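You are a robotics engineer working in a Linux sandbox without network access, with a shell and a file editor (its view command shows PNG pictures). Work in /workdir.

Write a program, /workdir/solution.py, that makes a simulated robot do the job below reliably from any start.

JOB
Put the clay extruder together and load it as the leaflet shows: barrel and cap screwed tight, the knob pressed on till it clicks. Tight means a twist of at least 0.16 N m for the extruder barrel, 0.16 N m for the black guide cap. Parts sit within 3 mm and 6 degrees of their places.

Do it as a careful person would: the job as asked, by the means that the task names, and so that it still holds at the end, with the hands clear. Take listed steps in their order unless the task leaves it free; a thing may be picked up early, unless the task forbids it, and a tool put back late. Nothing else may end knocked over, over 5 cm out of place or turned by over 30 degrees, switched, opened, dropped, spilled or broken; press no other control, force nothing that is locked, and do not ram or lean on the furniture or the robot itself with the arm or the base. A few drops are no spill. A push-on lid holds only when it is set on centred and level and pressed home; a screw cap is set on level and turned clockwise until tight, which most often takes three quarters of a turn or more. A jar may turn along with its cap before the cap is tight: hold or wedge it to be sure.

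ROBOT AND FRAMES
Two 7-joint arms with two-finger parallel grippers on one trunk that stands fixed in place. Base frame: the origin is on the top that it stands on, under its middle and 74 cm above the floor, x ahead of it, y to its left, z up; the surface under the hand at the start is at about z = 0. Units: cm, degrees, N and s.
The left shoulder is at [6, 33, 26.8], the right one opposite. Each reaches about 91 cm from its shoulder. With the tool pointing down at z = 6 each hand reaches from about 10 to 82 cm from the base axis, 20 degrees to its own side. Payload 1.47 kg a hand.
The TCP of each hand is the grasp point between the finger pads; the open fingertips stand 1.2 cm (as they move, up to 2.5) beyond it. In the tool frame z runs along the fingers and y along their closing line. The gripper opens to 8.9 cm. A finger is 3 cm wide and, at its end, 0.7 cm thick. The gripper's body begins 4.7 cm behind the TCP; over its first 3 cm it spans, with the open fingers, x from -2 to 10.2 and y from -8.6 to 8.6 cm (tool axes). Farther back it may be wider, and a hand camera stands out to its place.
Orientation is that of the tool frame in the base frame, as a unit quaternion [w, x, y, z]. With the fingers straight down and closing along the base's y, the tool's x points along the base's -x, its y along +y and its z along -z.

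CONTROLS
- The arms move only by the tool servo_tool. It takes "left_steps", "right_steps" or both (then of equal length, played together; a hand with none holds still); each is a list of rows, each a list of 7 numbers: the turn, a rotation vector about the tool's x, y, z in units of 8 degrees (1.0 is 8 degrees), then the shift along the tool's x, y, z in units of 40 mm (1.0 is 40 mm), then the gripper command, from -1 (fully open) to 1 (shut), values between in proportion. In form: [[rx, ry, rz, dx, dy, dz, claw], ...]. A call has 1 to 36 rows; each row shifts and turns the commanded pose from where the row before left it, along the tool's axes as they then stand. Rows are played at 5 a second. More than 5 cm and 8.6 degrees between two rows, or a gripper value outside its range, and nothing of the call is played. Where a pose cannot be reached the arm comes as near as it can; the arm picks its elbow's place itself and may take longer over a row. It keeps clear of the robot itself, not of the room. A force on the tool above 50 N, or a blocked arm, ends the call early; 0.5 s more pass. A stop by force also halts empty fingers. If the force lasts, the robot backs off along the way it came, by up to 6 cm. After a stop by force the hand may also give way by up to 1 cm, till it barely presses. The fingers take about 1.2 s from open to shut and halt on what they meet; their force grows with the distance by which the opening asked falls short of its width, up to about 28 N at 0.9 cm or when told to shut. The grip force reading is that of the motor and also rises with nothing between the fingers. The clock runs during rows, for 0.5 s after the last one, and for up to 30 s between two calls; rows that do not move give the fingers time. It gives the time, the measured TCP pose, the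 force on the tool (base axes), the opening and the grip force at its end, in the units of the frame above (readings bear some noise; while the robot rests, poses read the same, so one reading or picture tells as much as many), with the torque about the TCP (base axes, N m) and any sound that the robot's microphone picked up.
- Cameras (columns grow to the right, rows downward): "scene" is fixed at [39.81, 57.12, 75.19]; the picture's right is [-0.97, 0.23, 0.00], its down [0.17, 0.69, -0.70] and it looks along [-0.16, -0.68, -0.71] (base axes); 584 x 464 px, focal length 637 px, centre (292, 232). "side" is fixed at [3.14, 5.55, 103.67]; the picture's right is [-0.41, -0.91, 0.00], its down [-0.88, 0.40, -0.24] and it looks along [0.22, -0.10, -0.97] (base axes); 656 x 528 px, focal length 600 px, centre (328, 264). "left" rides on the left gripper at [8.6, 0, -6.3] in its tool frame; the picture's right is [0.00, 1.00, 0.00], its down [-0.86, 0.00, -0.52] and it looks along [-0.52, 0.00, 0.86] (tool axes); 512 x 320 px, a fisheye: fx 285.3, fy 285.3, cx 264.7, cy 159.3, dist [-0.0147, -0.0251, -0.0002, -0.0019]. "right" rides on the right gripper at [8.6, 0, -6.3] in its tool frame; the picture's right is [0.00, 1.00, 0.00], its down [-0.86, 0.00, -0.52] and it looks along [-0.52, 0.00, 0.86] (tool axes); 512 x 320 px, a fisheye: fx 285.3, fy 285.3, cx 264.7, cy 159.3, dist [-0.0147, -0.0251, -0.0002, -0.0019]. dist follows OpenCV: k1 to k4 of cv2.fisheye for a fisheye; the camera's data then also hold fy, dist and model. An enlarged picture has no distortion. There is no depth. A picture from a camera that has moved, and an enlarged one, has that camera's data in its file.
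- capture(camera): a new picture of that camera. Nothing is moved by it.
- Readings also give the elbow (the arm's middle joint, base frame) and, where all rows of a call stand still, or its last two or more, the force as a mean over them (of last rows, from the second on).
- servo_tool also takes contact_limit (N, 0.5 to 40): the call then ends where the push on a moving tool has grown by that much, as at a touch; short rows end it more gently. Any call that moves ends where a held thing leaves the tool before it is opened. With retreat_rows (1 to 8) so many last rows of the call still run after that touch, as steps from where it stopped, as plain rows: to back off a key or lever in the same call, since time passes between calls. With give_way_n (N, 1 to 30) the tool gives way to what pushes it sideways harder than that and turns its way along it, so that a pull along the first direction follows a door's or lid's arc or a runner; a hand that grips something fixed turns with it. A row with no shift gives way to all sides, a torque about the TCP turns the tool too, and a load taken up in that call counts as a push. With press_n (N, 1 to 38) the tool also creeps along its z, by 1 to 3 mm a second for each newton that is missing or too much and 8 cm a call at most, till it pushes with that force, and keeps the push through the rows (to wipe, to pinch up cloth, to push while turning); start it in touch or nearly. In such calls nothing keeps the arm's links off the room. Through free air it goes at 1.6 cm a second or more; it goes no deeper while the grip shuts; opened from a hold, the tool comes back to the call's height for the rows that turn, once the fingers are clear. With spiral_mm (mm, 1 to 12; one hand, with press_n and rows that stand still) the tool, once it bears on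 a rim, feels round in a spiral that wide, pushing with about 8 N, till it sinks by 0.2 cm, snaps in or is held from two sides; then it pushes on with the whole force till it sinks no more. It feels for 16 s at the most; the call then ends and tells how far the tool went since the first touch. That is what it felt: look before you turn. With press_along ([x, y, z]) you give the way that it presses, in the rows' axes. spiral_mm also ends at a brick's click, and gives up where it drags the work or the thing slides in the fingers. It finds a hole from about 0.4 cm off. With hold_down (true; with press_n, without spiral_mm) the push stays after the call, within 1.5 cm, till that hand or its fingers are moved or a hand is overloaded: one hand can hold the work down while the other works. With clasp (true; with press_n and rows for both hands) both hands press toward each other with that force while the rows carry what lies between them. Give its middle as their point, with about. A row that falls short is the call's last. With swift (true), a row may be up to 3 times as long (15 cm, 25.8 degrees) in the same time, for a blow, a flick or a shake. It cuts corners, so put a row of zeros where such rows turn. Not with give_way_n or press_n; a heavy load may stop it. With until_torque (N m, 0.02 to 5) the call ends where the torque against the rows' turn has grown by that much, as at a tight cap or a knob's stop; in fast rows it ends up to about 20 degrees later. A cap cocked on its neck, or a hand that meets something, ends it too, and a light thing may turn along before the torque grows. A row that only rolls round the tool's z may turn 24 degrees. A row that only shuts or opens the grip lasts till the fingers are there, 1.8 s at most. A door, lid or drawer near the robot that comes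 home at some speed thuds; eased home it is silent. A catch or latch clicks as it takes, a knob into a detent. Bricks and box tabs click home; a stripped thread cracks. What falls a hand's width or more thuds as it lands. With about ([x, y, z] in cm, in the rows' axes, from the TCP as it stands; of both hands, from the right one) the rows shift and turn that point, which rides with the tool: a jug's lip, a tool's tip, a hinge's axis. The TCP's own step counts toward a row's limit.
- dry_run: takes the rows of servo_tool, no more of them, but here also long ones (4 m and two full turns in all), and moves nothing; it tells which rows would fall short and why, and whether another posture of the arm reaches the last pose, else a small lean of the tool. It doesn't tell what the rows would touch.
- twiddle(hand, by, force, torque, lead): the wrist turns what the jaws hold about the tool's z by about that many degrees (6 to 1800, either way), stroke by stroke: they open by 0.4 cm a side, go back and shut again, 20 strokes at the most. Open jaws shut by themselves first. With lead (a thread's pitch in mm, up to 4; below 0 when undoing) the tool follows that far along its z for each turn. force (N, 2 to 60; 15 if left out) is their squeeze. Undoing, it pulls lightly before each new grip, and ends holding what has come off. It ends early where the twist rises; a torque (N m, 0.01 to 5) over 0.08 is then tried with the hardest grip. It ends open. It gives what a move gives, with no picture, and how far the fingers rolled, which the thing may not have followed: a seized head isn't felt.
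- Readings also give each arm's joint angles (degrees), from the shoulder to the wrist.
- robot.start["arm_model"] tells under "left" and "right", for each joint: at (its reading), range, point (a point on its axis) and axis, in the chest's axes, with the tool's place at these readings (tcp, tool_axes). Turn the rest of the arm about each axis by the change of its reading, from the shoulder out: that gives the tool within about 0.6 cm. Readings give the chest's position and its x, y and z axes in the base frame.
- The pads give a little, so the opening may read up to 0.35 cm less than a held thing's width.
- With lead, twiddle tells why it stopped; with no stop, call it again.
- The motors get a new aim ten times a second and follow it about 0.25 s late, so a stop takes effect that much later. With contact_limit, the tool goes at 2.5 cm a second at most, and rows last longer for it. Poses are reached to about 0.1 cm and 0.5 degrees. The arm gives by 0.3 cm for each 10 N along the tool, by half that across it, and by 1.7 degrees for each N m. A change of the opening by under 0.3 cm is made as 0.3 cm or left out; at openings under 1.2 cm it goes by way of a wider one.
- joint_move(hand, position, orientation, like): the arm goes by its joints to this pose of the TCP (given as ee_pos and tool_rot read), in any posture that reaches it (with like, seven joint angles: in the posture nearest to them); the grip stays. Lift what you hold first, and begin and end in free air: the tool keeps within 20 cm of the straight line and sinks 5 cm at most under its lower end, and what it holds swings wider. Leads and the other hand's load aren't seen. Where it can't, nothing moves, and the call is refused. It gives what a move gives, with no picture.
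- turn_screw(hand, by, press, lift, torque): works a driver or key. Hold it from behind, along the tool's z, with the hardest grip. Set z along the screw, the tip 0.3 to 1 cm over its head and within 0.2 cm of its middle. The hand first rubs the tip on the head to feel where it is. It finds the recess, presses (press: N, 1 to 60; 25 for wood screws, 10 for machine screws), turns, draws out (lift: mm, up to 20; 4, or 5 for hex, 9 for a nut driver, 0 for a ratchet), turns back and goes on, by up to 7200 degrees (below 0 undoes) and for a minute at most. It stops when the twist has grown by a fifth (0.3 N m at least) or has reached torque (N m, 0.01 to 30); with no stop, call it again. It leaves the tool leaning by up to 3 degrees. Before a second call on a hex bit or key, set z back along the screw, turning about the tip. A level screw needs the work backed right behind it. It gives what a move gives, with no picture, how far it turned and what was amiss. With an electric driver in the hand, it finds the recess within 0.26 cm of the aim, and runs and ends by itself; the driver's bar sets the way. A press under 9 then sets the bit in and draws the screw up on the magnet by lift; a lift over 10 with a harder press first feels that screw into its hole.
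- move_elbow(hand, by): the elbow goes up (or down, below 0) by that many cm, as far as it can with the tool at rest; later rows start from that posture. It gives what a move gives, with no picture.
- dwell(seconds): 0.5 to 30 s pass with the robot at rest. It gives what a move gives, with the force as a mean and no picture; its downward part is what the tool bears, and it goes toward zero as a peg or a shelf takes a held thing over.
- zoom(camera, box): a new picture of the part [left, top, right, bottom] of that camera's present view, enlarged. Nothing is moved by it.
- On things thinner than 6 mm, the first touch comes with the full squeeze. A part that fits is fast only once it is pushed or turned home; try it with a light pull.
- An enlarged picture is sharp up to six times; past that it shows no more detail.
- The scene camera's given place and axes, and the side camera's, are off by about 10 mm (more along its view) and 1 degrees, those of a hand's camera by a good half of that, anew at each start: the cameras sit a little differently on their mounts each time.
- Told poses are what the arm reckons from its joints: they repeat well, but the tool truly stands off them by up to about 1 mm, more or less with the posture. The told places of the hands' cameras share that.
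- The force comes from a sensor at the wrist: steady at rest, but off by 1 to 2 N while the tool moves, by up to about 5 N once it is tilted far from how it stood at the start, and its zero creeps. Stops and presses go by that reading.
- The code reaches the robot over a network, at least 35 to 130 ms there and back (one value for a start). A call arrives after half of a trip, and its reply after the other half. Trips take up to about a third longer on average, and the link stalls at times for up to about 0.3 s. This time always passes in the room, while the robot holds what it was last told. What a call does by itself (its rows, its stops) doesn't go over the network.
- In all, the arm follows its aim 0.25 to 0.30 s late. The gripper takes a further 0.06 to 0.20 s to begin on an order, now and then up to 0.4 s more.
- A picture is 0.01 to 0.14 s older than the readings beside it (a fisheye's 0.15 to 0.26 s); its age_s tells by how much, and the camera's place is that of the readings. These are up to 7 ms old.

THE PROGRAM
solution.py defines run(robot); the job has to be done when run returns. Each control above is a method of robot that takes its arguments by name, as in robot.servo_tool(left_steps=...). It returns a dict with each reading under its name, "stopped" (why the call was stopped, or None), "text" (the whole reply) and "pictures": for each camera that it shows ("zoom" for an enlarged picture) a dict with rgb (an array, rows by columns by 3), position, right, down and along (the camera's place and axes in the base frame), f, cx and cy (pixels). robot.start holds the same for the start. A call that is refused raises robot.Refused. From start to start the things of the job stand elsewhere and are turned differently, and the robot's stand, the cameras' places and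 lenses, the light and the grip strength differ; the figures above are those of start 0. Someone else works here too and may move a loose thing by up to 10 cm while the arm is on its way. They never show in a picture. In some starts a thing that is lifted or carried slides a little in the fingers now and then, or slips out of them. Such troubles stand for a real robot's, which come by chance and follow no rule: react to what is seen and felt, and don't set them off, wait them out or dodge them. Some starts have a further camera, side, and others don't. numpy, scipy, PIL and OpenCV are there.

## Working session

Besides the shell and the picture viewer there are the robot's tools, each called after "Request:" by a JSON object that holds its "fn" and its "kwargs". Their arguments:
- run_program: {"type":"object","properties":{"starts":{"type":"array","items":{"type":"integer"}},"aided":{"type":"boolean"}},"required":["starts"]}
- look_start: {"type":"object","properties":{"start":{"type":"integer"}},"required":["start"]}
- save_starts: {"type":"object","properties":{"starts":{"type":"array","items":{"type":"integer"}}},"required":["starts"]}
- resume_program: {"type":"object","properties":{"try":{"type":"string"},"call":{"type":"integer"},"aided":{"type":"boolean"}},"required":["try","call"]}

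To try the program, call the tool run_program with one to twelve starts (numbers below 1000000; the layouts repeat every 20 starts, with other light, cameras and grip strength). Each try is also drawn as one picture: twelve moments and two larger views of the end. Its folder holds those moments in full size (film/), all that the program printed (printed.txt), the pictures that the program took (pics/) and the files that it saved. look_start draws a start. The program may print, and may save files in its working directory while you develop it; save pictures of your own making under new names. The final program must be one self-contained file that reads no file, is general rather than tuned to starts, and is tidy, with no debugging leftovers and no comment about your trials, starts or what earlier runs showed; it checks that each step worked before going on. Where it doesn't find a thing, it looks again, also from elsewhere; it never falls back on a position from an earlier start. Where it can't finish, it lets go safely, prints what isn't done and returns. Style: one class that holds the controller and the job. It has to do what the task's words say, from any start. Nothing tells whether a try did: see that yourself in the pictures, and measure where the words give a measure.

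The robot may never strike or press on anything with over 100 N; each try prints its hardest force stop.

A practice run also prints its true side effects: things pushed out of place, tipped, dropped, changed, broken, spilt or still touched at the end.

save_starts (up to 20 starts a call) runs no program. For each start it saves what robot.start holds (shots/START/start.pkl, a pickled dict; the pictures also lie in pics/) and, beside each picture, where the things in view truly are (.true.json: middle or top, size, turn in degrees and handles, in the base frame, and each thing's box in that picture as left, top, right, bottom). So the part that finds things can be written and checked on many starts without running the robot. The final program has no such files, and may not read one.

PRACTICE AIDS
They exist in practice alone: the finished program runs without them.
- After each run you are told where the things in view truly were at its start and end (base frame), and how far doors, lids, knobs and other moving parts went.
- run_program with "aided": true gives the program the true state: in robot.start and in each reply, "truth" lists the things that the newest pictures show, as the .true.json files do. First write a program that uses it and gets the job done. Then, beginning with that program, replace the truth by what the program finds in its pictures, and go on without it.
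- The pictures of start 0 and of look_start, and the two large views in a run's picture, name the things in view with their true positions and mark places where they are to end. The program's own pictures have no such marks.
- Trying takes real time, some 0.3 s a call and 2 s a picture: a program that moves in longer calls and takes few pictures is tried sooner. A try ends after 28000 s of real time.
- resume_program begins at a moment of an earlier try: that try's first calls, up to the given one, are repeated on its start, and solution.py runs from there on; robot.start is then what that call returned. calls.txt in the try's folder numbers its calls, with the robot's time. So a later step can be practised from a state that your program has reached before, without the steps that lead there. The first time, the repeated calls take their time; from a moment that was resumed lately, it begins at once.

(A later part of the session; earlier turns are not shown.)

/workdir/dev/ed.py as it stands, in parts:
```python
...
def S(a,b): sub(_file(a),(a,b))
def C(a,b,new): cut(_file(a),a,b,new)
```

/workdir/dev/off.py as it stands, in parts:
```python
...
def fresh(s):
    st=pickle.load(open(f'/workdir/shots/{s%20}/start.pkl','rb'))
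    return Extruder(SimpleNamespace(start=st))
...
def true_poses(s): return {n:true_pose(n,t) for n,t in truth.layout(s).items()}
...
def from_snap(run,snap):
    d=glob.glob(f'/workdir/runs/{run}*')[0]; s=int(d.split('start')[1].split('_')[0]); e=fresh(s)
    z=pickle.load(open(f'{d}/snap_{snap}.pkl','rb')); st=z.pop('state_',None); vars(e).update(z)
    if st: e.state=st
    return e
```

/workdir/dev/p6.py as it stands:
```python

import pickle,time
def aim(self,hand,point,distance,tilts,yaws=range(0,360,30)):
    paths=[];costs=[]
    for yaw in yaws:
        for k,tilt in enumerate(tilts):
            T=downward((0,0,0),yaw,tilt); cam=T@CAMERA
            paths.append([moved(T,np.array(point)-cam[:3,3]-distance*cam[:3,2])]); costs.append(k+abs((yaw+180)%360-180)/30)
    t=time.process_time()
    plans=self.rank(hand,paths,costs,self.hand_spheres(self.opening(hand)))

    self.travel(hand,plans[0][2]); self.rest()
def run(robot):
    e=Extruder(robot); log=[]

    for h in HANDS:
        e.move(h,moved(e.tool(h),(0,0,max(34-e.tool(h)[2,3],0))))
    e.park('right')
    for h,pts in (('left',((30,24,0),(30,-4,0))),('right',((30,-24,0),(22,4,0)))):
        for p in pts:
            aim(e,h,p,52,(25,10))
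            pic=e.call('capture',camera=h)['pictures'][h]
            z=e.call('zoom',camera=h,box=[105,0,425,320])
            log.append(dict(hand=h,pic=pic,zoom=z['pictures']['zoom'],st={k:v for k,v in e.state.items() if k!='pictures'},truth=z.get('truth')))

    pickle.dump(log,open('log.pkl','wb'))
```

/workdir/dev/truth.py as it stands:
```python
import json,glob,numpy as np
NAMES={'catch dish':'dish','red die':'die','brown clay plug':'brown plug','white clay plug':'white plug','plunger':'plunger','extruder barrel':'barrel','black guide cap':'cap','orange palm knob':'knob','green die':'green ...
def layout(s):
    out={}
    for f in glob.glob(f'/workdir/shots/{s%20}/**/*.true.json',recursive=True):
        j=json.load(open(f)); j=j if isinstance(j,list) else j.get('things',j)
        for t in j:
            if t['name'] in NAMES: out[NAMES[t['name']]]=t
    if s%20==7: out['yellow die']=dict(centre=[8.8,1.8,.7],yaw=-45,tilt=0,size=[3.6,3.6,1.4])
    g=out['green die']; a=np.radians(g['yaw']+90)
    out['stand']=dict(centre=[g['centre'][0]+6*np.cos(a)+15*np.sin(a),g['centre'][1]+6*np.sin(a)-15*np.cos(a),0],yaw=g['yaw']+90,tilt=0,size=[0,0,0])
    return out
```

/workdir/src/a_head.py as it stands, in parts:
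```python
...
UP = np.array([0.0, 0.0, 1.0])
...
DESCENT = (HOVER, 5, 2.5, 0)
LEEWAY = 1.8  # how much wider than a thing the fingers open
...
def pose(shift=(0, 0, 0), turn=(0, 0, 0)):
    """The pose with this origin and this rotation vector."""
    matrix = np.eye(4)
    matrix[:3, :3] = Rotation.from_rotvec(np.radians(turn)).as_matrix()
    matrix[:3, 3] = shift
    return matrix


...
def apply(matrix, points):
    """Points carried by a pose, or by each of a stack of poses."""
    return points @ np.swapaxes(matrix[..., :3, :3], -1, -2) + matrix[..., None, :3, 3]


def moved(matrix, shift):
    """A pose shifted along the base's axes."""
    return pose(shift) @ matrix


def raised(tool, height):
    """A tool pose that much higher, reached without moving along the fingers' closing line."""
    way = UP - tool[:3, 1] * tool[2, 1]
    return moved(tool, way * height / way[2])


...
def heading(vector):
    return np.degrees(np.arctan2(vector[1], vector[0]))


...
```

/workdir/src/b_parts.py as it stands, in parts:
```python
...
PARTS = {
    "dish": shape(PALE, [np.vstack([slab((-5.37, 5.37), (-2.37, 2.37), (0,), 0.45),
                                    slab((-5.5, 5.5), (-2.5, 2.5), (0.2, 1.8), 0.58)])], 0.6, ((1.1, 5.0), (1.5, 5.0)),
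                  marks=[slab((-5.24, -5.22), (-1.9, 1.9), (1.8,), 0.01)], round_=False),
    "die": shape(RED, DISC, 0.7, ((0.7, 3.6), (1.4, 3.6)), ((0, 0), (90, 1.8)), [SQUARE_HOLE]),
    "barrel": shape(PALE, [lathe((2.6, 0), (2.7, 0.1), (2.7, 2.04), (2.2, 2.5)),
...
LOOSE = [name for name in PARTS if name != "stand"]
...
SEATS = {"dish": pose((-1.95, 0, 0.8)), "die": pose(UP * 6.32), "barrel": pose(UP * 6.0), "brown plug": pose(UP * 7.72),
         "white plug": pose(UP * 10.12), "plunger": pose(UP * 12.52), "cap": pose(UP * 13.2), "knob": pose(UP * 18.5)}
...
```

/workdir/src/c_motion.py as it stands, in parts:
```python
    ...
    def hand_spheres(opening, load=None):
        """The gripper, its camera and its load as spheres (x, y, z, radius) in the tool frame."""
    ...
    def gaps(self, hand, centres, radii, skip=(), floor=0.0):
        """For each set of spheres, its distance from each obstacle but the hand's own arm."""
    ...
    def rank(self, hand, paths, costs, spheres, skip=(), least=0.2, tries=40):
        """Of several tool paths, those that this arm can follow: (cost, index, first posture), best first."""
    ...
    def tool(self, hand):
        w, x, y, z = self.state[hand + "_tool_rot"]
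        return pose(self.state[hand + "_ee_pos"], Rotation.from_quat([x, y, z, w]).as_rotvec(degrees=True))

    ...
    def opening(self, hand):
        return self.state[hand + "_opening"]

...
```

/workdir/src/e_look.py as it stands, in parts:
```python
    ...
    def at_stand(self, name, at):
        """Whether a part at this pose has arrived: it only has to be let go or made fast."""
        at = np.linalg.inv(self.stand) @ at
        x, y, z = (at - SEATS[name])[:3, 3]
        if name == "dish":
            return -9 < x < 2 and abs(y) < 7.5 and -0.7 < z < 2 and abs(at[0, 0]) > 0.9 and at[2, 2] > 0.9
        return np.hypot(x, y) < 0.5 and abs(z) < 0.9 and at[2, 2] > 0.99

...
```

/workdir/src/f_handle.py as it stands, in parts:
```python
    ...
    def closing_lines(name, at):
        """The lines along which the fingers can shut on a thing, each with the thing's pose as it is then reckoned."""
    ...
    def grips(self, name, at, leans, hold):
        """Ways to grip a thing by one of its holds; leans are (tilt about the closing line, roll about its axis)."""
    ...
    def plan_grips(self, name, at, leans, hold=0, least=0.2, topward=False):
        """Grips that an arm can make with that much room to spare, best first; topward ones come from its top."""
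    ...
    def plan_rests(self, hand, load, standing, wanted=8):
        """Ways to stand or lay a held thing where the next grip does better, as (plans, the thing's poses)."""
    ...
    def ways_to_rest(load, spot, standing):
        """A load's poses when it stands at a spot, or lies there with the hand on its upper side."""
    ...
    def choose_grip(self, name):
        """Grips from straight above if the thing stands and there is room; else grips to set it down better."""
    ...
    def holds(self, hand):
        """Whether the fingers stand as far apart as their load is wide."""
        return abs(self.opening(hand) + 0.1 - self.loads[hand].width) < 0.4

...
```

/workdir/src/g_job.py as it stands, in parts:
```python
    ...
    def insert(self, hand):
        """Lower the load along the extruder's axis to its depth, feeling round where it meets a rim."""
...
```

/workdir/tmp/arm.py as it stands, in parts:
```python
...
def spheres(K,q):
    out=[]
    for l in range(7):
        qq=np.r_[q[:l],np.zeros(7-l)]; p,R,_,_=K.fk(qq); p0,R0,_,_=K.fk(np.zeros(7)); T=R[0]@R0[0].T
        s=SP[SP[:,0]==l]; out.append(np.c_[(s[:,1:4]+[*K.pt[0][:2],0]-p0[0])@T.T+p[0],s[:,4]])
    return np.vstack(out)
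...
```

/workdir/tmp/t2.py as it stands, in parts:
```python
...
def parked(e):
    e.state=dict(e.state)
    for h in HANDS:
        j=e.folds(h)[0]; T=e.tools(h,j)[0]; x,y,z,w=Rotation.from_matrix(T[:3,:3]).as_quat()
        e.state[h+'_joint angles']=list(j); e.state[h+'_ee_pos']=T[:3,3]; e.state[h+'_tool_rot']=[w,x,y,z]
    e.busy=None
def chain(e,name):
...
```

```bash
cd /workdir && cat dev/hook.py dev/drop.py dev/res2.sh dev/ed.py; cat dev/off.py | head -80; cat tmp/p6.py tmp/t9.py tmp/tr.sh
```

```text
# ---------------- practice hook ----------------
import pickle, time, traceback, sys
np.set_printoptions(precision=2, suppress=True, linewidth=200)
NAMES={'catch dish':'dish','red die':'die','brown clay plug':'brown plug','white clay plug':'white plug','plunger':'plunger','extruder barrel':'barrel','black guide cap':'cap','orange palm knob':'knob','green die':'green die','yellow die':'yellow die','clay extruder leaflet':'leaflet'}
def _v(T): return f"{T[:3,3]} {turn_of(T).round(1)}"
def _mid(n,T): return apply(T,UP[None]*PARTS[n].height/2)[0]
class Dev(Extruder):
    LOUD=False
    def __init__(self,robot):
        self.lines=[]; self.tries={}; self.truth={}; self.scores={}; self.n=0; self.log=[]; self.t0=time.time()
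        super().__init__(robot)
    def say(self,*a):
        line=f"[{self.n} {self.state['time']:.0f}s] "+' '.join(str(x) for x in a); self.lines.append(line)
        if self.LOUD: print(line)
    def call(self,control,**a):
        self.n+=1
        if time.time()-self.t0>1200: raise RuntimeError('practice time cap')
        try: r=super().call(control,**a)
        except Trouble as t: self.say('REFUSED',t,{k:np.round(v,1) for k,v in a.items() if k in('position','like')},'from',self.joints(a['hand']) if 'hand' in a else ''); raise
        for t in r.get('truth') or []:
            if t['name'] in NAMES: self.truth[NAMES[t['name']]]=t
        extra={k:v for k,v in r.items() if not k.startswith(('left_','right_','chest')) and k not in('text','time','pictures','truth') and v is not None and not any(w in k for w in('taken','joints allow','times; it','head pan'))}
        h=a.get('hand') or ('left' if 'left_steps' in a else 'right' if 'right_steps' in a else None)
        if h and control!='joint_move':
            T=np.linalg.inv(self.stands[h])@self.tool(h) if h in self.stands else self.tool(h)
            self.say('  ~',control[:5],h[0],len(a.get(h+'_steps',[])),T[:3,3],f'yaw {heading(T[:,1])-90:.1f}',T[:2,2]*57.3,'F',r[h+'_ft_force'],r[h+'_wrist_torque'],'o',r[h+'_opening'],r[h+'_grasp_force'],{k:str(v)[:200] for k,v in extra.items() if not k.startswith('stopped in')} or '')
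        elif extra: self.say('   ',control,extra)
        return r
    def view(self,hand,picture):
        v=super().view(hand,picture); v.n=self.n; v.rgb=picture['rgb']; return v
    def tr(self,n,at):
        t=self.truth.get(n)
        return '' if t is None else f"err {_mid(n,at)-t['centre']} true z {t['centre'][2]} tilt {t['tilt']} yaw {t['yaw']} vs {heading(at[:,0]):.0f}"
    def keep(self,tag,view,**k):
        self.log.append(dict(tag=tag,view={a:b for a,b in vars(view).items() if a not in('image','lines','colours')},mounts=dict(self.mounts),truth=dict(self.truth),things=dict(self.things),fitted=dict(self.fitted),stand=self.stand,leaflet=self.leaflet,**k))
    def update(self,views,anyhow=True):
        for v in views: self.keep('update',v,many=len(views))
        self.scores={}; super().update(views,anyhow)
    def trace(self,tag,*w):
        if tag=='calibrated': self.say(tag,w[0],f'q {w[1]:.2f} mount',w[2][:6],'stand',_v(self.stand),'lean',w[2][15:17])
        elif tag=='surveyed':
            self.say(tag,'leaflet',_v(self.leaflet),' '.join(f"{n[:3]} {self.scores.get(n,0):.2f}"+('/MISS' if n not in self.things else f"/{np.linalg.norm(_mid(n,self.things[n])-self.truth[n]['centre']):.1f}" if n in self.truth else '') for n in LOOSE))
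        elif tag=='hover':
            n,p,m=w; self.say(tag,n,p.hand,f'cost {p.cost:.1f} yaw {heading(p.grip.tool[:,1])-90:.0f} lean {p.grip.lean} hold {p.grip.hold} score {m or 0:.2f}',self.tr(n,self.things[n]) if n in self.things else 'MISS')
        elif tag=='inspect': n,v,at,q=w; self.keep(tag,v,name=n,at=at); self.say(tag,n,f'q {q:.2f}',self.tr(n,at))
        elif tag=='spotted':
            n,sc,at=w; self.scores[n]=sc
            if sc>0.55 and n in self.things: self.say('MOVED',n,f'{sc:.2f}',self.things[n][:3,3],'->',at[:3,3],self.tr(n,at))
        elif tag=='feel':
            h,v,a,fits=w; n=self.loads[h].name; q,b=max(fits,key=lambda f:f[0]); self.keep(tag,v,name=n,at=v.tool@b,prior=a)
            self.say(tag,n,f'q {fits[0][0]:.2f} {fits[1][0]:.2f} open {self.opening(h)} d',_mid(n,b)-_mid(n,a),turn_of(b@np.linalg.inv(a)).round(1),'mid',_mid(n,b),self.tr(n,self.tool(h)@b))
        elif tag=='pinned':
            n,vs,pt,q,at=w
            for v in vs: self.keep(tag,v,name=n,at=at,point=pt,call=self.n)
            self.say(tag,n,pt,f'views {len(vs)} q {q:.2f}',*(() if at is None else (f'tilt {np.degrees(np.arccos(min(at[2,2],1))):.0f}',self.tr(n,at))))
        elif tag=='base': n,v,a,b,q=w; self.keep(tag,v,name=n,at=b,prior=a); self.say(tag,n,f'q {q:.2f} d',(b-a)[:3,3])
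        elif tag=='sink':
            h,g,s=w; L=self.loads[h]
            self.say(tag,'left',(self.tool(h)-g)[:3,3],'foot',(np.linalg.inv(self.stands[h])@self.tool(h)@L.pose)[:3,3] if L else '','F',self.state[h+'_ft_force'],self.state[h+'_wrist_torque'])
        elif tag=="check": self.say(tag,w[0],_v(w[1]))
        else: self.say(tag,*w)
    def fetch(self,name):
        k=self.tries[name]=self.tries.get(name,0)+1; tag=name.replace(' ','_')+(str(k) if k>1 else '')
        self.snapshot(tag); h=super().fetch(name); self.snapshot(tag+'_held'); return h
    def restore(self,path):
        vars(self).update(pickle.load(open(path,'rb')))
    def head_for(self,hand,goal,stride,**o):
        r=super().head_for(hand,goal,stride,**o)
        if not r: self.lines[-1]+=f" miss {(self.tool(hand)-goal)[:3,3]}"
        return r
    def snapshot(self,name):
        self.say('SNAPSHOT',name)
        self.state_={k:v for k,v in self.state.items() if k!='pictures'}
        pickle.dump({k:v for k,v in vars(self).items() if k not in('robot','log','lines','rays','state','t0')},open(f'snap_{name}.pkl','wb'))
    def finish(self):
        self.say(f'real {time.time()-self.t0:.0f}s')
        pickle.dump(self.log,open('log.pkl','wb')); open('trace.txt','w').write('\n'.join(self.lines)+'\n')
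def run(robot):
    e=Dev(robot)
    try: e.assemble(); e.snapshot('end')
    except Exception: e.say(traceback.format_exc()[-1500:]); print(e.lines[-1][-200:])
    finally: e.finish()
# ---------------- practice only: let go at random moments, to exercise the recovery ----------------
class Drop(Dev):
    RATE=1/16
    def due(self,hand,seconds):
        if not hasattr(self,'drops'):
            self.drops={}; self.dice=np.random.default_rng(int(abs(self.robot.start['pictures']['scene']['position'][0])*1e4))
        L=self.loads[hand]
        if L is None or self.claws[hand]<0.9 or getattr(self,'dropping',0) or self.drops.get(L.name,0)>=1+(L.name=='barrel'): return False
        return self.dice.random()<1-np.exp(-self.RATE*seconds)
    def drop(self,hand):
        n=self.loads[hand].name; self.drops[n]=self.drops.get(n,0)+1
        at=np.linalg.inv(self.stand)@self.carried(hand)
        self.set_opening(hand,self.opening(hand)+1.4); self.set_opening(hand,0)
        self.say('DROP',n,'from',at[:3,3],'up',round(at[2,2],2)); self.fell=n
        return 'stopped: test drop'
    def head_for(self,hand,goal,stride,**o):
        a=self.aims[hand]; d=np.linalg.norm((goal-a)[:3,3])
        if d>0.2 and self.due(hand,min(0.2*d/stride+0.4,3)):
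            f=self.dice.uniform(0.15,1); g=a@pose(turn=turn_of(np.linalg.inv(a)@goal)*f); g[:3,3]=(a+(goal-a)*f)[:3,3]
            return super().head_for(hand,g,stride,**o) or self.drop(hand)
        return super().head_for(hand,goal,stride,**o)
    def call(self,control,**a):
        if control=='joint_move' and self.due(a['hand'],3):
            h=a['hand']; j=self.joints(h); j=j+self.dice.uniform(0.1,1)*(np.array(a['like'])-j); T=self.tools(h,j)[0]
            x,y,z,w=Rotation.from_matrix(T[:3,:3]).as_quat().tolist()
            r=super().call(control,hand=h,position=T[:3,3].tolist(),orientation=[w,x,y,z],like=j.tolist()); self.aims[h]=self.tool(h)
            return dict(r,stopped=r['stopped'] or self.drop(h))
        r=super().call(control,**a)
        n=getattr(self,'fell',None)
        for t in (r.get('truth') or []) if n and control in('capture','zoom') else []:
            if NAMES.get(t['name'])==n:
                self.say('LANDED',n,apply(np.linalg.inv(self.stand),np.array([t['centre']]))[0],'base',t['centre'],'tilt',t['tilt']); self.fell=None
        return r
Dev=Drop
#!/bin/bash
# res2.sh body.py RUN:SNAP ... : build a solution that restores whichever snapshot matches the resumed moment
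cd /workdir; body=$1; shift; list=""
for a in "$@"; do d=$(ls -d runs/${a%%:*}* | head -1); list="$list'/workdir/$d/snap_${a##*:}.pkl',"; echo $d $(grep "SNAPSHOT ${a##*:}\$" $d/trace.txt); done
cat dev/hook.py $body > dev/probe.py
cat >> dev/probe.py <<EOF2
def run(robot):
    e=Dev.__new__(Dev); e.robot=robot; e.state=robot.start; e.lines=[]; e.log=[]; e.rays={}; e.t0=time.time()
    def off(p):
        s=pickle.load(open(p,'rb'))['state_']
        return sum(np.abs(np.subtract(s[h+'_joint angles'],robot.start[h+'_joint angles'])).sum() for h in HANDS)
    p=min([$list],key=off); e.restore(p); e.snap=p.split('snap_')[1][:-4]; e.say('restored',p,off(p))
    if not hasattr(e,'parted'): e.parted={}
    if not hasattr(e,'open_floor'):
        e.open_floor={(x,y,r) for x,y,r in e.start_discs}
    try: body(e); e.snapshot('end')
    except Exception: e.say(traceback.format_exc()[-1200:]); print(e.lines[-1][-300:])
    finally: e.finish()
EOF2
./build.sh dev/probe.py
def sub(p,*pairs):
    p='/workdir/'+p; s=open(p).read()
    for a,b in pairs:
        assert s.count(a)==1,(p,s.count(a),a)
        s=s.replace(a,b)
    open(p,'w').write(s)
def cut(p,a,b,new):
    p='/workdir/'+p; s=open(p).read()
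    i=s.index(a); j=s.index(b,i) if b else len(s)
    open(p,'w').write(s[:i]+new+s[j:])
import glob
def _file(a):
    f=[p for p in glob.glob('/workdir/src/*.py') if a in open(p).read()]
    assert len(f)==1,(f,a)
    return f[0][9:]
def S(a,b): sub(_file(a),(a,b))
def C(a,b,new): cut(_file(a),a,b,new)
import sys,pickle,glob,time,numpy as np,cv2
sys.path.insert(0,'/workdir'); sys.path.insert(0,'/workdir/dev')
from types import SimpleNamespace
import truth
np.set_printoptions(precision=2,suppress=True,linewidth=200)
S={}
exec(compile(''.join(open(f).read() for f in sorted(glob.glob('/workdir/src/*.py'))),'joined','exec'),S)
globals().update({k:v for k,v in S.items() if not k.startswith('__')})
def fresh(s):
    st=pickle.load(open(f'/workdir/shots/{s%20}/start.pkl','rb'))
    return Extruder(SimpleNamespace(start=st))
def true_pose(n,t):
    if n=='leaflet': return pose((*t['centre'][:2],0),(0,0,t['yaw']+90))@pose((-9.65,0,0))
    if n=='stand': return pose(t['centre'],(0,0,t['yaw']))
    return pose(t['centre'],(0,0,t['yaw']+(90 if n=='dish' else 0)))@pose(turn=(0,t['tilt'],0))@pose((0,0,-PARTS[n].height/2))
def true_poses(s): return {n:true_pose(n,t) for n,t in truth.layout(s).items()}
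PAL=dict(wood=(60,110,160),pale=(230,230,230),black=(40,40,40),brown=(20,50,110),red=(0,0,255),orange=(0,140,255),green=(0,200,0),yellow=(0,255,255),blue=(255,80,0))
def paint(c):
    im=np.zeros(c.shape+(3,),np.uint8)+np.uint8([120,0,120])
    for k,v in PAL.items(): im[c==S[k.upper()]]=v
    return im
import json
from PIL import Image
def load_view(e,png,hand,opening=8.88):
    j=json.load(open(png[:-4]+'.json')); j['rgb']=np.array(Image.open(png).convert('RGB'))
    v=e.view(hand,j); v.opening=opening; v.rgb=j['rgb']; return v
def log_view(l):
    v=SimpleNamespace(**l['view']); v.image=cv2.GaussianBlur(v.rgb.astype(np.float32),(0,0),0.8); return v
def draw(e,v,items,k=1,screens=True):
    im=cv2.resize(v.rgb[...,::-1].copy(),None,fx=k,fy=k,interpolation=cv2.INTER_CUBIC)
    for n,at,col in items:
        _,px,_=e.outline(v,PARTS[n],np.linalg.inv(e.eye(v))@at,e.screens(v) if screens else [])
        for p in px: cv2.circle(im,tuple(np.round(((p+.5)*k-.5)*16).astype(int)),12,col,-1,cv2.LINE_AA,4)
    return im
def tile(ims,cols,out):
    h=max(i.shape[0] for i in ims); w=max(i.shape[1] for i in ims); rows=-(-len(ims)//cols)
    g=np.zeros((h*rows,w*cols,3),np.uint8)
    for k,i in enumerate(ims): g[k//cols*h:k//cols*h+i.shape[0],k%cols*w:k%cols*w+i.shape[1]]=i
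    cv2.imwrite(out,g)
def from_snap(run,snap):
    d=glob.glob(f'/workdir/runs/{run}*')[0]; s=int(d.split('start')[1].split('_')[0]); e=fresh(s)
    z=pickle.load(open(f'{d}/snap_{snap}.pkl','rb')); st=z.pop('state_',None); vars(e).update(z)
    if st: e.state=st
    return e
import sys; sys.path.insert(0,'dev')
from off import *
e=from_snap(sys.argv[1],sys.argv[2]); n=sys.argv[3]; at=e.things[n]; print(at.round(2), e.busy, e.arms['left'].foot, 'leaflet',e.leaflet[:2,3],heading(e.leaflet[:,0]))
tilts=[(t,0) for t in (0,15,-15,35,-35,45,-45,55)]
for leans in ([(0,0)],tilts):
  G=e.grips(n,at,leans,0); print(len(G))
  w=PARTS[n].holds[0][1]; sp=np.unique(np.vstack([e.hand_spheres(w),e.hand_spheres(w+LEEWAY)]),axis=0)
  paths=np.array([[raised(g.tool,h) for h in DESCENT] for g in G]); c=apply(paths,sp[:,:3])
  for hand in HANDS:
    gap=e.gaps(hand,c,sp[:,3],[n],floor=-50).min(axis=1); k=np.argsort(-gap.min(axis=1))[:5]
    print(hand,[(G[i].lean[0],round(heading(G[i].tool[:,1])-90),round(float(gap[i].min()),2),int(gap[i].argmin())-gap.shape[1]) for i in k], 'clear',(gap.min(axis=1)>0.2).sum())
  P=e.plan_grips(n,at,leans); print('plans',[(p.hand,p.grip.lean,round(p.cost,1)) for p in P[:6]])
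  for p in P[:3]: print('  rests',[len(e.plan_rests(p.hand,p.grip.load,s,1)[0]) for s in(True,False)])
import sys; sys.path.insert(0,'dev'); sys.path.insert(0,'tmp')
from off import *
from t2 import parked, chain
rng=np.random.default_rng(int(sys.argv[1]))
order=list(SEATS)
cases=[('barrel',2),('cap',2),('knob',2),('knob',2)]
for k,(n,ri) in enumerate(cases*int(sys.argv[2])):
    s=int(rng.integers(20))
    e=fresh(s); parked(e); T=true_poses(s); e.leaflet=T.pop('leaflet',None); e.stand=pose((32.5,T['green die'][1,3]-15,0)); T.pop('stand',None)
    done=order[:order.index(n)]
    e.things={m:T[m] for m in LOOSE if m in T and m not in done and m!=n}; e.fitted={m:e.stand@SEATS[m] for m in done}
    tilt,h=PARTS[n].rests[ri]
    for _ in range(100):
        at=pose((rng.uniform(8,45),rng.uniform(-35,35),h),(0,0,rng.uniform(0,360)))@pose(turn=(0,tilt,0))
        sp=PARTS[n].spheres
        g=e.gaps('left',apply(at,sp[:,:3])[None],sp[:,3],['feet'],floor=-50)[0]
        if g[:-3].min()>0.1 and g[-2]>-0.5 and min(np.linalg.norm(at[:2,3]-a.foot[:2]) for a in e.arms.values())>11: break
    e.things[n]=at
    t=time.time()
    try: print(s,n,tilt,at[:3,3],f'gap {g[1:-3].min():.1f} leaflet {g[-2]:.1f}',chain(e,n),f'{time.time()-t:.1f}s',flush=True)
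    except Trouble as x: print(s,n,tilt,at[:3,3],f'gap {g[1:-3].min():.1f} leaflet {g[-2]:.1f}',x,f'{time.time()-t:.1f}s',flush=True)
#!/bin/sh
# tr.sh RUN [from-pattern] : trace without per-call lines
grep -v '  ~ ' /workdir/runs/$1*/trace.txt | cut -c1-${2:-200}
```

```bash
cd /workdir && python3 tmp/p6.py 045_start71 die die; python3 tmp/p6.py 045_start74 white_plug3 "white plug"; cat tmp/t2.py; ls runs | tail -20
```

```text
[[ 1.   -0.    0.   11.4 ]
 [ 0.    1.    0.   25.25]
 [ 0.    0.    1.    0.  ]
 [ 0.    0.    0.    1.  ]] left [ 6.   33.02  0.  ] leaflet [53.75  0.33] 0.0
24
left [(0, -255, -2.5, -23), (0, -210, -2.5, -23), (0, -225, -2.5, -23), (0, -240, -2.5, -23), (0, -60, -2.5, -23)] clear 0
right [(0, -30, -5.17, -1), (0, 15, -5.2, -1), (0, -165, -5.2, -1), (0, -225, -5.31, -1), (0, 0, -5.38, -1)] clear 0
plans []
192
left [(55, -60, 0.36, -23), (-45, -240, 0.18, -23), (55, -45, 0.14, -23), (-35, -240, 0.09, -23), (-45, -225, -0.04, -23)] clear 1
right [(-45, -240, 0.18, -23), (-45, -225, -0.04, -23), (-45, -255, -0.4, -23), (-45, 90, -0.5, -23), (-45, -210, -0.5, -23)] clear 0
plans []
[[  0.49   0.87   0.    41.9 ]
 [ -0.87   0.49   0.   -28.59]
 [  0.     0.     1.     0.  ]
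 [  0.     0.     0.     1.  ]] right [ 5.97 33.01  0.  ] leaflet [44.5 -5. ] -12.0
24
left [(0, 45, -0.99, -2), (0, 60, -1.03, -2), (0, 90, -1.07, -2), (0, 75, -1.1, -2), (0, -105, -1.34, -2)] clear 0
right [(0, 45, -0.99, -2), (0, 60, -1.03, -2), (0, 90, -1.07, -2), (0, 75, -1.1, -2), (0, -105, -1.34, -2)] clear 0
plans []
192
left [(55, -105, 0.12, -2), (-15, 75, -0.05, -2), (15, -105, -0.05, -2), (-45, 75, -0.07, -2), (45, -105, -0.07, -2)] clear 0
right [(55, -105, 0.12, -2), (-15, 75, -0.05, -2), (15, -105, -0.05, -2), (-45, 75, -0.07, -2), (45, -105, -0.07, -2)] clear 0
plans []
import sys; sys.path.insert(0,'dev')
from off import *
def parked(e):
    e.state=dict(e.state)
    for h in HANDS:
        j=e.folds(h)[0]; T=e.tools(h,j)[0]; x,y,z,w=Rotation.from_matrix(T[:3,:3]).as_quat()
        e.state[h+'_joint angles']=list(j); e.state[h+'_ee_pos']=T[:3,3]; e.state[h+'_tool_rot']=[w,x,y,z]
    e.busy=None
def chain(e,name):
    out=[]
    for k in range(4):
        p=e.choose_grip(name)[0]; out.append(f"{p.hand[0]} y{heading(p.grip.tool[:,1])-90:.0f} t{p.grip.lean} c{p.cost:.1f}")
        p.load=p.grip.load
        if p.load.pose[2,2]<-.99: return out
        plans,rests=e.plan_rests(p.hand,p.load,True)
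        if not plans: plans,rests=e.plan_rests(p.hand,p.load,False)
        e.things[name]=rests[plans[0][1]]
    return out+['FAIL']
if __name__=='__main__':
  for s in range(20):
    e=fresh(s); parked(e); T=true_poses(s); e.leaflet=T.pop('leaflet',None); e.stand=pose((32.5,T['green die'][1,3]-15,0)); T.pop('stand',None)
    e.things={n:T[n] for n in LOOSE if n in T and n not in('dish','die')}; e.fitted={n:e.stand@SEATS[n] for n in('dish','die')}
    t=time.time()
    try: print(s,chain(e,'barrel'),f'{time.time()-t:.1f}s')
    except Trouble as x: print(s,x)
037_start69
038_start69
039_start59
040_start55
041_start55
042_start55
043_start55
044_start55
045_start70
045_start71
045_start72
045_start73
045_start74
045_start75
045_start76
045_start77
045_start78
045_start79
046_start71
047_start71
```

```bash
cd /workdir && sh tmp/tr.sh 045_start78 220 | tail -40
```

```text
[338 719s] feel cap q 0.72 0.72 open 5.56 d [ 0.01  0.05 -0.07] [-0.  -0.3  0. ] mid [0.06 0.05 1.69] err [-0.04  0.13  0.07] true z 11.8 tilt 0 yaw 174.0 vs -0
[338 719s] SNAPSHOT cap_held
[341 723s] feel cap q 0.84 0.84 open 5.56 d [-0.  0. -0.] [-0. -0.  0.] mid [0.06 0.05 1.69] err [-0.05  0.01  0.01] true z 25.2 tilt 0 yaw 174.0 vs 0
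[346 745s] sink left [-0.03 -0.03  0.46] foot [-0.03 -0.03 13.82] F [-1.2, 0.6, 0.2] [-0.16, -0.12, 0.02]
[351 837s] inspect cap q 0.86 err [-0.03 -0.01  0.03] true z 14.0 tilt 0 yaw -178.0 vs -0
[351 837s] check cap [-0.06 -0.11 13.23] [-0.3 -0.  -0.5]
[351 837s] SNAPSHOT knob
[354 842s] hover knob left cost 0.7 yaw 0 lean (0, 0) hold 0 score 0.85 err [-0.02  0.01  0.  ] true z 1.1 tilt 0 yaw 141.0 vs -0
[356 847s] inspect knob q 0.97 err [-0.01  0.02  0.02] true z 1.1 tilt 0 yaw 141.0 vs 1
[361 855s] feel knob q 0.79 0.79 open 3.74 d [ 0.    0.05 -0.02] [-0.  -0.3 -0. ] mid [-0.03  0.05  1.55] err [-0.1   0.05  0.06] true z 12.1 tilt 0 yaw 141.0 vs 1
[361 855s] SNAPSHOT knob_held
[364 860s] DROP knob from [  7.62 -16.98  16.6 ] up 1.0
[364 860s] TROUBLE the left arm was stopped: stopped: test drop
[370 870s] LANDED knob [  4.76 -13.74   1.1 ] base [27.3, -7.7, 1.1] tilt 180
[379 882s] pinned knob [27.25 -7.69  1.1 ] views 3 q 0.92 tilt 179 err [-0.    0.04  0.09] true z 1.1 tilt 180 yaw -78.0 vs 179
[379 882s] SNAPSHOT knob2
[382 903s] hover knob left cost 3.2 yaw 15 lean (-45, 0) hold 0 score 0.00 err [-0.    0.04  0.  ] true z 1.1 tilt 180 yaw -78.0 vs -1
[383 903s] hollow knob 0.6974375270051737 0.34913287
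[385 908s] inspect knob q 0.65 err [0.1  0.11 0.02] true z 1.1 tilt 180 yaw -78.0 vs -2
[390 916s] feel knob q 0.42 0.42 open 3.81 d [ 0.38  0.02 -0.42] [-0.1  0.3  0.1] mid [1.47 0.02 1.77] err [-0.4  -0.1   0.02] true z 12.1 tilt 180 yaw -78.0 vs -2
[390 916s] TROUBLE the left arm finds no way there
[391 919s] SNAPSHOT knob3
[391 919s] TROUBLE the left arm finds no way there
[392 922s] SNAPSHOT knob4
[392 922s] TROUBLE the left arm finds no way there
[393 925s] SNAPSHOT knob5
[393 925s] TROUBLE the left arm finds no way there
[394 928s] SNAPSHOT knob6
[394 928s] TROUBLE the left arm finds no way there
[395 931s] SNAPSHOT knob7
[395 931s] TROUBLE the left arm finds no way there
[396 934s] SNAPSHOT knob8
[396 934s] TROUBLE the left arm finds no way there
[397 937s] SNAPSHOT knob9
[397 937s] TROUBLE the left arm finds no way there
[398 940s] SNAPSHOT knob10
[398 940s] TROUBLE the left arm finds no way there
[401 949s] sink left [ 0.04 -0.02  2.24] foot [  4.38 -13.83   2.24] F [-0.2, 1.4, 0.4] [-0.2, -0.03, -0.11]
[406 959s] SNAPSHOT end
[406 959s] real 918s
```

```bash
cd /workdir && cat > tmp/p7.py <<'E'
import sys; sys.path.insert(0,'dev')
from off import *
e=from_snap('045_start78','knob3'); h='left'; L=e.loads[h]; print(L.pose, L.width)
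for standing in (True,False):
    spot=np.array([27.,-8,0])
    R=list(e.ways_to_rest(L,spot,standing))
    sp=e.hand_spheres(L.width+LEEWAY,L)
    T=moved(R[0],UP*.1)@np.linalg.inv(L.pose); print(T)
    c=apply(T,sp[:,:3]); z=c[:,2]-sp[:,3]; print(standing,len(R),z.min(),z.argmin(),sp[z.argmin()])
    print(len(e.plan_rests(h,L,standing)[0]))
E
python3 tmp/p7.py; grep -n -A12 'hollow knob' runs/045_start78/trace.txt | cut -c1-220
```

```text
[[-0.67  0.2   0.71  0.69]
 [-0.29 -0.96  0.    0.01]
 [ 0.68 -0.2   0.7   1.  ]
 [ 0.    0.    0.    1.  ]] 3.8
[[-0.7   0.    0.71 26.78]
 [ 0.   -1.    0.   -7.99]
 [ 0.71  0.    0.7  -1.09]
 [ 0.    0.    0.    1.  ]]
True 12 -16.94589343975734 31 [  0.    0.  -16.    4.6]
0
[[ 0.71  0.    0.7  24.71]
 [ 0.   -1.    0.   -7.99]
 [ 0.7  -0.   -0.71  2.22]
 [ 0.    0.    0.    1.  ]]
False 12 -0.2301036111473045 0 [-1.1   3.2   1.66  0.5 ]
0
291:[383 903s] hollow knob 0.6974375270051737 0.34913287
292-[384 908s]   ~ servo l 4 [  4.03 -13.9    6.  ] yaw 14.9 [39.12 10.42] F [-0.1, 1.4, 0.0] [-0.19, -0.05, -0.11] o 5.63 0.0  miss [0.02 0.06 0.  ]
293-[385 908s] inspect knob q 0.65 err [0.1  0.11 0.02] true z 1.1 tilt 180 yaw -78.0 vs -2
294-[386 909s]   ~ servo l 2 [  4.13 -13.84   5.5 ] yaw 15.1 [39.09 10.57] F [-0.1, 1.2, 0.0] [-0.17, -0.05, -0.1] o 5.63 0.1  miss [0.   0.05 0.  ]
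295-[387 912s]   ~ servo l 7 [  4.09 -13.9    3.43] yaw 14.9 [39.12 10.42] F [-0.3, 1.2, 0.0] [-0.16, -0.07, -0.09] o 5.63 0.1  miss [-0.03 -0.01  0.06]
296-[388 913s]   ~ servo l 3 [  4.09 -13.9    3.44] yaw 14.9 [39.12 10.42] F [-0.4, 1.1, 0.3] [-0.16, -0.07, -0.09] o 3.81 28.2 
297-[389 916s]   ~ servo l 9 [  4.14 -13.87  14.41] yaw 14.9 [39.12 10.42] F [-0.3, 1.3, -0.4] [-0.16, -0.09, -0.1] o 3.81 27.5  miss [0.02 0.02 0.04]
298-[390 916s] feel knob q 0.42 0.42 open 3.81 d [ 0.38  0.02 -0.42] [-0.1  0.3  0.1] mid [1.47 0.02 1.77] err [-0.4  -0.1   0.02] true z 12.1 tilt 180 yaw -78.0 vs -2
299-[390 916s] TROUBLE the left arm finds no way there
300-[391 919s] SNAPSHOT knob3
301-[391 919s] TROUBLE the left arm finds no way there
302-[392 922s] SNAPSHOT knob4
303-[392 922s] TROUBLE the left arm finds no way there
```

```bash
cd /workdir && cp -r src tmp/src_v3 && cat > tmp/e1.py <<'E'
import sys; sys.path.insert(0,'dev')
from ed import *
S('''        """Ways to grip a thing by one of its holds; leans are (tilt about the closing line, roll about its axis)."""
''','''        """Ways to grip a thing by one of its holds.

        Each lean is a tilt about the closing line, a roll about the thing's axis, and how far the fingers keep back.
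        """
''')
S('''for (closing, there), (tilt, roll) in product(self.closing_lines(name, at), leans):''','''for (closing, there), (tilt, roll, back) in product(self.closing_lines(name, at), leans):''')
S('''            tool = tool @ pose(turn=(0, tilt, 0)) @ pose((aside, 0, depth - tip))
''','''            tool = tool @ pose((-back * np.sign(tilt), 0, 0), (0, tilt, 0)) @ pose((aside, 0, depth - tip))
''')
S('''lean=(tilt, roll), hold=hold''','''lean=(tilt, roll, back), hold=hold''')
S('''                    cost=abs(heading(np.cross(closing, UP))) / 120 + abs(tilt) / 30 + abs(roll) / 10))''',
  '''                    cost=abs(heading(np.cross(closing, UP))) / 120 + abs(tilt) / 30 + abs(roll) / 10))''')
S('''                plans.append(SimpleNamespace(cost=cost + 1.5 * (hand != self.busy), hand=hand, grip=grips[index],
                                             posture=posture))''','''                plans.append(SimpleNamespace(cost=cost + 1.5 * (hand != self.busy), hand=hand, grip=grips[index],
                                             posture=posture, least=least))''')
S('''        paths = [[moved(rest, UP * (height + 0.1)) @ np.linalg.inv(load.pose) for height in DESCENT] for rest in rests]
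        plans = self.rank(hand, paths, costs, self.hand_spheres(load.width + LEEWAY, load), [name], 0.6, tries=70)
        leans = [(0 if standing else 55 if name == "plunger" else 45, 0)]
''','''        spheres, tools = self.hand_spheres(load.width + LEEWAY, load), rests @ np.linalg.inv(load.pose)
        drops = np.clip((spheres[:, 3] - apply(tools, spheres[:, :3])[..., 2]).max(axis=1), 0, 0.5)
        paths = [[moved(tool, UP * (height + drop + 0.1)) for height in DESCENT] for tool, drop in zip(tools, drops)]
        plans = self.rank(hand, paths, costs + 10 * drops, spheres, [name], 0.6, tries=70)
        leans = [(0 if standing else 55 if name == "plunger" else 45, 0, 0)]
''')
C('''        tilts = [(tilt, 0) for tilt in (0, 15''','''            useful = (plan''','''        tilts, rolls = (0, 15, -15, 25, -25, 35, -35, 45, -45, 55), (0,)
        if at[2, 2] < -0.8:  # only a slanting grip can lay down what stands on its head
            tilts = (45, -45, 55)
        elif at[2, 2] <= 0.8:
            rolls = (0, 12, -12, 24, -24)
        plain, shy = ([(tilt, 0, back) for tilt in tilts] for back in (0, 0.5))
        rolled, either = list(product(tilts, rolls, (0,))), (True, False)
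        # Each option: the detour that it means, its leans, its hold, whether the thing is then stood or laid,
        # and the room that it needs, which for the last one eats into the obstacles' margins.
        options = [(0, [(0, 0, 0)], 0, (), 0.2)] if at[2, 2] > 0.99 or self.at_stand(name, at) else []
        options += [(5, plain, 0, (True,), 0.2), (8, shy, 0, (True,), 0.2), (10, plain, 0, (False,), 0.2)]
        options += [(15, rolled, hold, either, 0.2) for hold in range(len(PARTS[name].holds))]
        options += [(25, shy + rolled, 0, either, -0.5)]
        chosen = []
        for detour, leans, hold, ends, least in options:
            if any(cost < detour + 4 for cost, _ in chosen):
                break
            plans = self.plan_grips(name, at, leans, hold, least, topward=ends == (True,))[:12]
''')
S('''self.hand_spheres(self.opening(hand)), [name], least=0.0):''','''self.hand_spheres(self.opening(hand)), [name], plan.least - 0.2):''')
S('''        name, (tilt, roll) = grip.load.name, grip.lean
        return min(self.grips(name, self.things[name], [(tilt, roll), (tilt, -roll)], grip.hold),''','''        name, (tilt, roll, back) = grip.load.name, grip.lean
        return min(self.grips(name, self.things[name], [(tilt, roll, back), (tilt, -roll, back)], grip.hold),''')
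E
python3 tmp/e1.py && cat > tmp/p8.py <<'E'
import sys; sys.path.insert(0,'dev'); sys.path.insert(0,'tmp')
from off import *
from t2 import chain
for run,snap,n in (('045_start71','die','die'),('045_start74','white_plug3','white plug')):
    e=from_snap(run,snap); t=time.time()
    for p in e.choose_grip(n)[:6]:
        w=p.grip.load.width; sp=np.vstack([e.hand_spheres(w),e.hand_spheres(w+LEEWAY)])
        g=e.gaps(p.hand,apply(np.array([raised(p.grip.tool,h) for h in DESCENT]),sp[:,:3]),sp[:,3],[n],floor=-50).min()
        print(p.hand,p.grip.lean,round(heading(p.grip.tool[:,1])-90),round(p.cost,1),p.least,round(g,2),p.grip.tool[:3,3],p.grip.lowest)
    print(chain(e,n),time.time()-t)
e=from_snap('045_start78','knob3'); print([len(e.plan_rests('left',e.loads['left'],s)[0]) for s in (True,False)])
E
python3 tmp/p8.py
```

```text
left (-45, 0, 0.5) -240 8.6 0.2 0.67 [12.03 24.16  3.16] 0.3504310985675776
left (-45, 0, 0.5) -225 10.1 0.2 0.46 [12.29 24.36  3.16] 0.3504310985675776
right (-45, 0, 0.5) -240 10.2 0.2 0.67 [12.03 24.16  3.16] 0.3504310985675776
['l y-240 t(-45, 0, 0.5) c8.6', 'l y45 t(0, 0, 0) c0.7'] 9.837591886520386
right (15, 0, 0.5) -105 6.8 0.2 0.45 [ 41.72 -29.27   3.57] 0.7962523246758955
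right (-15, 0, 0.5) 75 7.0 0.2 0.45 [ 41.72 -29.27   3.57] 0.7962523246758955
right (25, 0, 0.5) -105 8.0 0.2 0.35 [ 41.68 -29.43   3.59] 0.7061152349716675
['r y-105 t(15, 0, 0.5) c6.8', 'r y0 t(0, 0, 0) c1.7'] 9.517123937606812
[0, 7]
```

```bash
cd /workdir && nproc && cat > tmp/t10.py <<'E'
import os; os.environ['OMP_NUM_THREADS']=os.environ['OPENBLAS_NUM_THREADS']='1'
import sys; sys.path.insert(0,'dev'); sys.path.insert(0,'tmp')
from off import *
from t2 import parked, chain
from multiprocessing import Pool
order=list(SEATS)
cases=[(n,i) for n in order for i in range(len(PARTS[n].rests))]
def setup(k):
    rng=np.random.default_rng(k); n,ri=cases[k%len(cases)]
    s=int(rng.integers(20))
    e=fresh(s); parked(e); T=true_poses(s); e.leaflet=T.pop('leaflet',None); e.stand=pose((32.5,T['green die'][1,3]-15,0)); T.pop('stand',None)
    done=order[:order.index(n)]
    e.things={m:T[m] for m in LOOSE if m in T and m not in done and m!=n}; e.fitted={m:e.stand@SEATS[m] for m in done}
    tilt,h=PARTS[n].rests[ri]
    for _ in range(200):
        at=pose((rng.uniform(8,50),rng.uniform(-35,35),h),(0,0,rng.uniform(0,360)))@pose(turn=(0,tilt,0))
        sp=PARTS[n].spheres
        g=e.gaps('left',apply(at,sp[:,:3])[None],sp[:,3],['feet'],floor=-50)[0]
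        if g[:-3].min()>0.1 and g[-2]>-0.6 and min(np.linalg.norm(at[:2,3]-a.foot[:2]) for a in e.arms.values())>9: break
    e.things[n]=at
    return e,n,s,tilt,at,g
def one(k):
    cv2.setNumThreads(1)
    e,n,s,tilt,at,g=setup(k); t=time.time()
    try: r=chain(e,n); ok=r[-1]!='FAIL'
    except Trouble as x: r=str(x); ok=False
    foot=min(np.linalg.norm(at[:2,3]-a.foot[:2]) for a in e.arms.values())
    return ok,f"{k} s{s} {n} {tilt} {at[:2,3]} gap {g[1:-3].min():.1f}({g[1:-3].argmin()}) leaf {g[-2]+.7:.1f} foot {foot:.0f} {r if ok or not isinstance(r,str) else ''} {time.time()-t:.0f}s",time.time()-t
if __name__=='__main__':
    ks=range(int(sys.argv[1]),int(sys.argv[2])) if sys.argv[1]!='k' else [int(a) for a in sys.argv[2:]]
    with Pool(os.cpu_count()) as p: R=p.map(one,ks,1)
    for ok,l,t in R:
        if not ok or sys.argv[1]=='k': print(l)
    print(sum(r[0] for r in R),len(R),'time',np.percentile([r[2] for r in R],[50,90,100]))
E
timeout 570 python3 tmp/t10.py 0 72
```

```text
2
72 72 time [ 4.7  10.19 12.82]
```

```bash
cd /workdir && (timeout 1500 python3 tmp/t10.py 72 400 > tmp/t10.out 2>&1 &) ; sh tmp/tr.sh 045_start76 200 | sed -n 3,45p
```

```text
[77 94s] surveyed leaflet [48.5   3.67  0.  ] [ 0.   0.  -4.5] dis 0.78/0.6 die 0.84/0.0 bar 0.79/0.3 bro 0.92/0.0 whi 0.91/0.0 plu 0.73/0.2 cap 0.89/0.2 kno 0.86/0.2 gre 0.86/0.1 yel 0.88/0.2
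[77 94s] SNAPSHOT dish
[85 137s] hover dish left cost 2.6 yaw 73 lean (0, 0) hold 0 score 0.93 err [-0.01  0.02  0.  ] true z 0.9 tilt 0 yaw 164.0 vs 74
[87 142s] inspect dish q 0.50 err [-0.08 -0.32  0.  ] true z 0.9 tilt 0 yaw 164.0 vs 75
[91 149s] TROUBLE the left hand was stopped in row 8 (left hand): the held thing left the tool; the commanded pose is now the measured one
[106 176s] pinned dish [46.69 42.1   0.9 ] views 3 q 0.84 tilt 0 err [-0.1  -0.34  0.09] true z 0.9 tilt 0 yaw 164.0 vs 74
[106 176s] SNAPSHOT dish2
[109 183s] hover dish left cost 1.0 yaw -106 lean (0, 0) hold 0 score 0.86 err [-0.11 -0.26 -0.  ] true z 0.9 tilt 0 yaw 164.0 vs 74
[111 188s] inspect dish q 0.38 err [-0.02 -0.05  0.  ] true z 0.9 tilt 0 yaw 164.0 vs 74
[117 200s] DROP dish from [14.13 36.14 10.37] up 1.0
[117 200s] TROUBLE the left hand was stopped: test drop
[123 209s] LANDED dish [14.47 36.97  0.91] base [46.9, 43.0, 0.9] tilt 0
[132 223s] pinned dish [46.81 42.66  0.9 ] views 3 q 0.78 tilt 1 err [-0.11 -0.28  0.08] true z 0.9 tilt 0 yaw 165.0 vs 75
[132 223s] SNAPSHOT dish3
[135 231s] hover dish left cost 1.0 yaw -105 lean (0, 0) hold 0 score 0.82 err [-0.13 -0.24  0.  ] true z 0.9 tilt 0 yaw 165.0 vs 75
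[137 236s] inspect dish q 0.40 err [-0.04 -0.    0.  ] true z 0.9 tilt 0 yaw 165.0 vs 75
[142 243s] feel dish q 0.59 0.59 open 5.01 d [-0.04 -0.01 -0.04] [-0.  -1.2  0.1] mid [-3.65 -0.01  1.95] err [-0.07 -0.07  0.05] true z 11.9 tilt 0 yaw 165.0 vs -105
[142 243s] SNAPSHOT dish3_held
[147 251s] feel dish q 0.52 0.52 open 5.01 d [-0.03  0.    0.15] [ 0.   1.4 -0. ] mid [-3.68 -0.01  2.1 ] err [ 0.1  -0.03  0.05] true z 10.0 tilt 3 yaw -90.0 vs 0
[150 256s] feel dish q 0.62 0.62 open 5.01 d [ 0.01 -0.    0.01] [-0.   0.1  0. ] mid [-3.67 -0.02  2.11] err [0.09 0.   0.01] true z 2.6 tilt 1 yaw -90.0 vs 0
[151 260s] TROUBLE the left hand was stopped in row 14 (left hand): the force on the tool changed by as much as was asked; the commanded pose now lies on the row's line, as far along as the tool got
[157 270s] inspect dish q 0.40 err [-0.01 -2.47 -0.26] true z 1.9 tilt 5 yaw -91.0 vs -0
[161 277s] inspect dish q 0.30 err [ 0.04 -2.45 -0.26] true z 1.9 tilt 5 yaw -91.0 vs -0
[163 280s] TROUBLE the left hand was stopped in row 6 (left hand): the force on the tool changed by as much as was asked; the commanded pose now lies on the row's line, as far along as the tool got
[167 287s] inspect dish q 0.35 err [ 0.03 -2.56 -0.13] true z 1.9 tilt 5 yaw -91.0 vs -0
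[171 294s] inspect dish q 0.27 err [-0.01 -2.41 -0.13] true z 1.9 tilt 5 yaw -91.0 vs -0
[173 297s] TROUBLE the left hand was stopped in row 6 (left hand): the force on the tool changed by as much as was asked; the commanded pose now lies on the row's line, as far along as the tool got
[180 311s] inspect dish q 0.29 err [ 0.02 -2.3  -0.13] true z 1.9 tilt 5 yaw -91.0 vs -0
[182 314s] TROUBLE the left hand was stopped in row 6 (left hand): the force on the tool changed by as much as was asked; the commanded pose now lies on the row's line, as far along as the tool got
[186 321s] inspect dish q 0.40 err [ 0.12 -2.45 -0.34] true z 1.9 tilt 5 yaw -91.0 vs -0
[190 330s] inspect dish q 0.29 err [ 0.15 -2.35 -0.34] true z 1.9 tilt 5 yaw -91.0 vs -0
[194 336s] TROUBLE the dish has slipped out
[202 349s] inspect dish q 0.38 err [-0.01 -2.31 -0.19] true z 1.7 tilt 0 yaw -91.0 vs -0
[206 358s] inspect dish q 0.32 err [-0.   -2.18 -0.18] true z 1.7 tilt 0 yaw -91.0 vs -0
[209 363s] TROUBLE the dish has slipped out
[216 375s] inspect dish q 0.36 err [ 0.05 -2.33 -0.11] true z 1.7 tilt 0 yaw -90.0 vs -0
[220 385s] inspect dish q 0.32 err [ 0.04 -2.18 -0.11] true z 1.7 tilt 0 yaw -90.0 vs -0
[223 390s] TROUBLE the dish has slipped out
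[229 400s] inspect dish q 0.39 err [-0.23 -2.26  0.07] true z 1.7 tilt 0 yaw -90.0 vs -0
[233 407s] inspect dish q 0.33 err [-0.29 -2.09  0.07] true z 1.7 tilt 0 yaw -90.0 vs -1
[235 410s] TROUBLE the left hand was stopped in row 6 (left hand): the force on the tool changed by as much as was asked; the commanded pose now lies on the row's line, as far along as the tool got
[242 423s] SNAPSHOT end
[242 423s] real 504s
```

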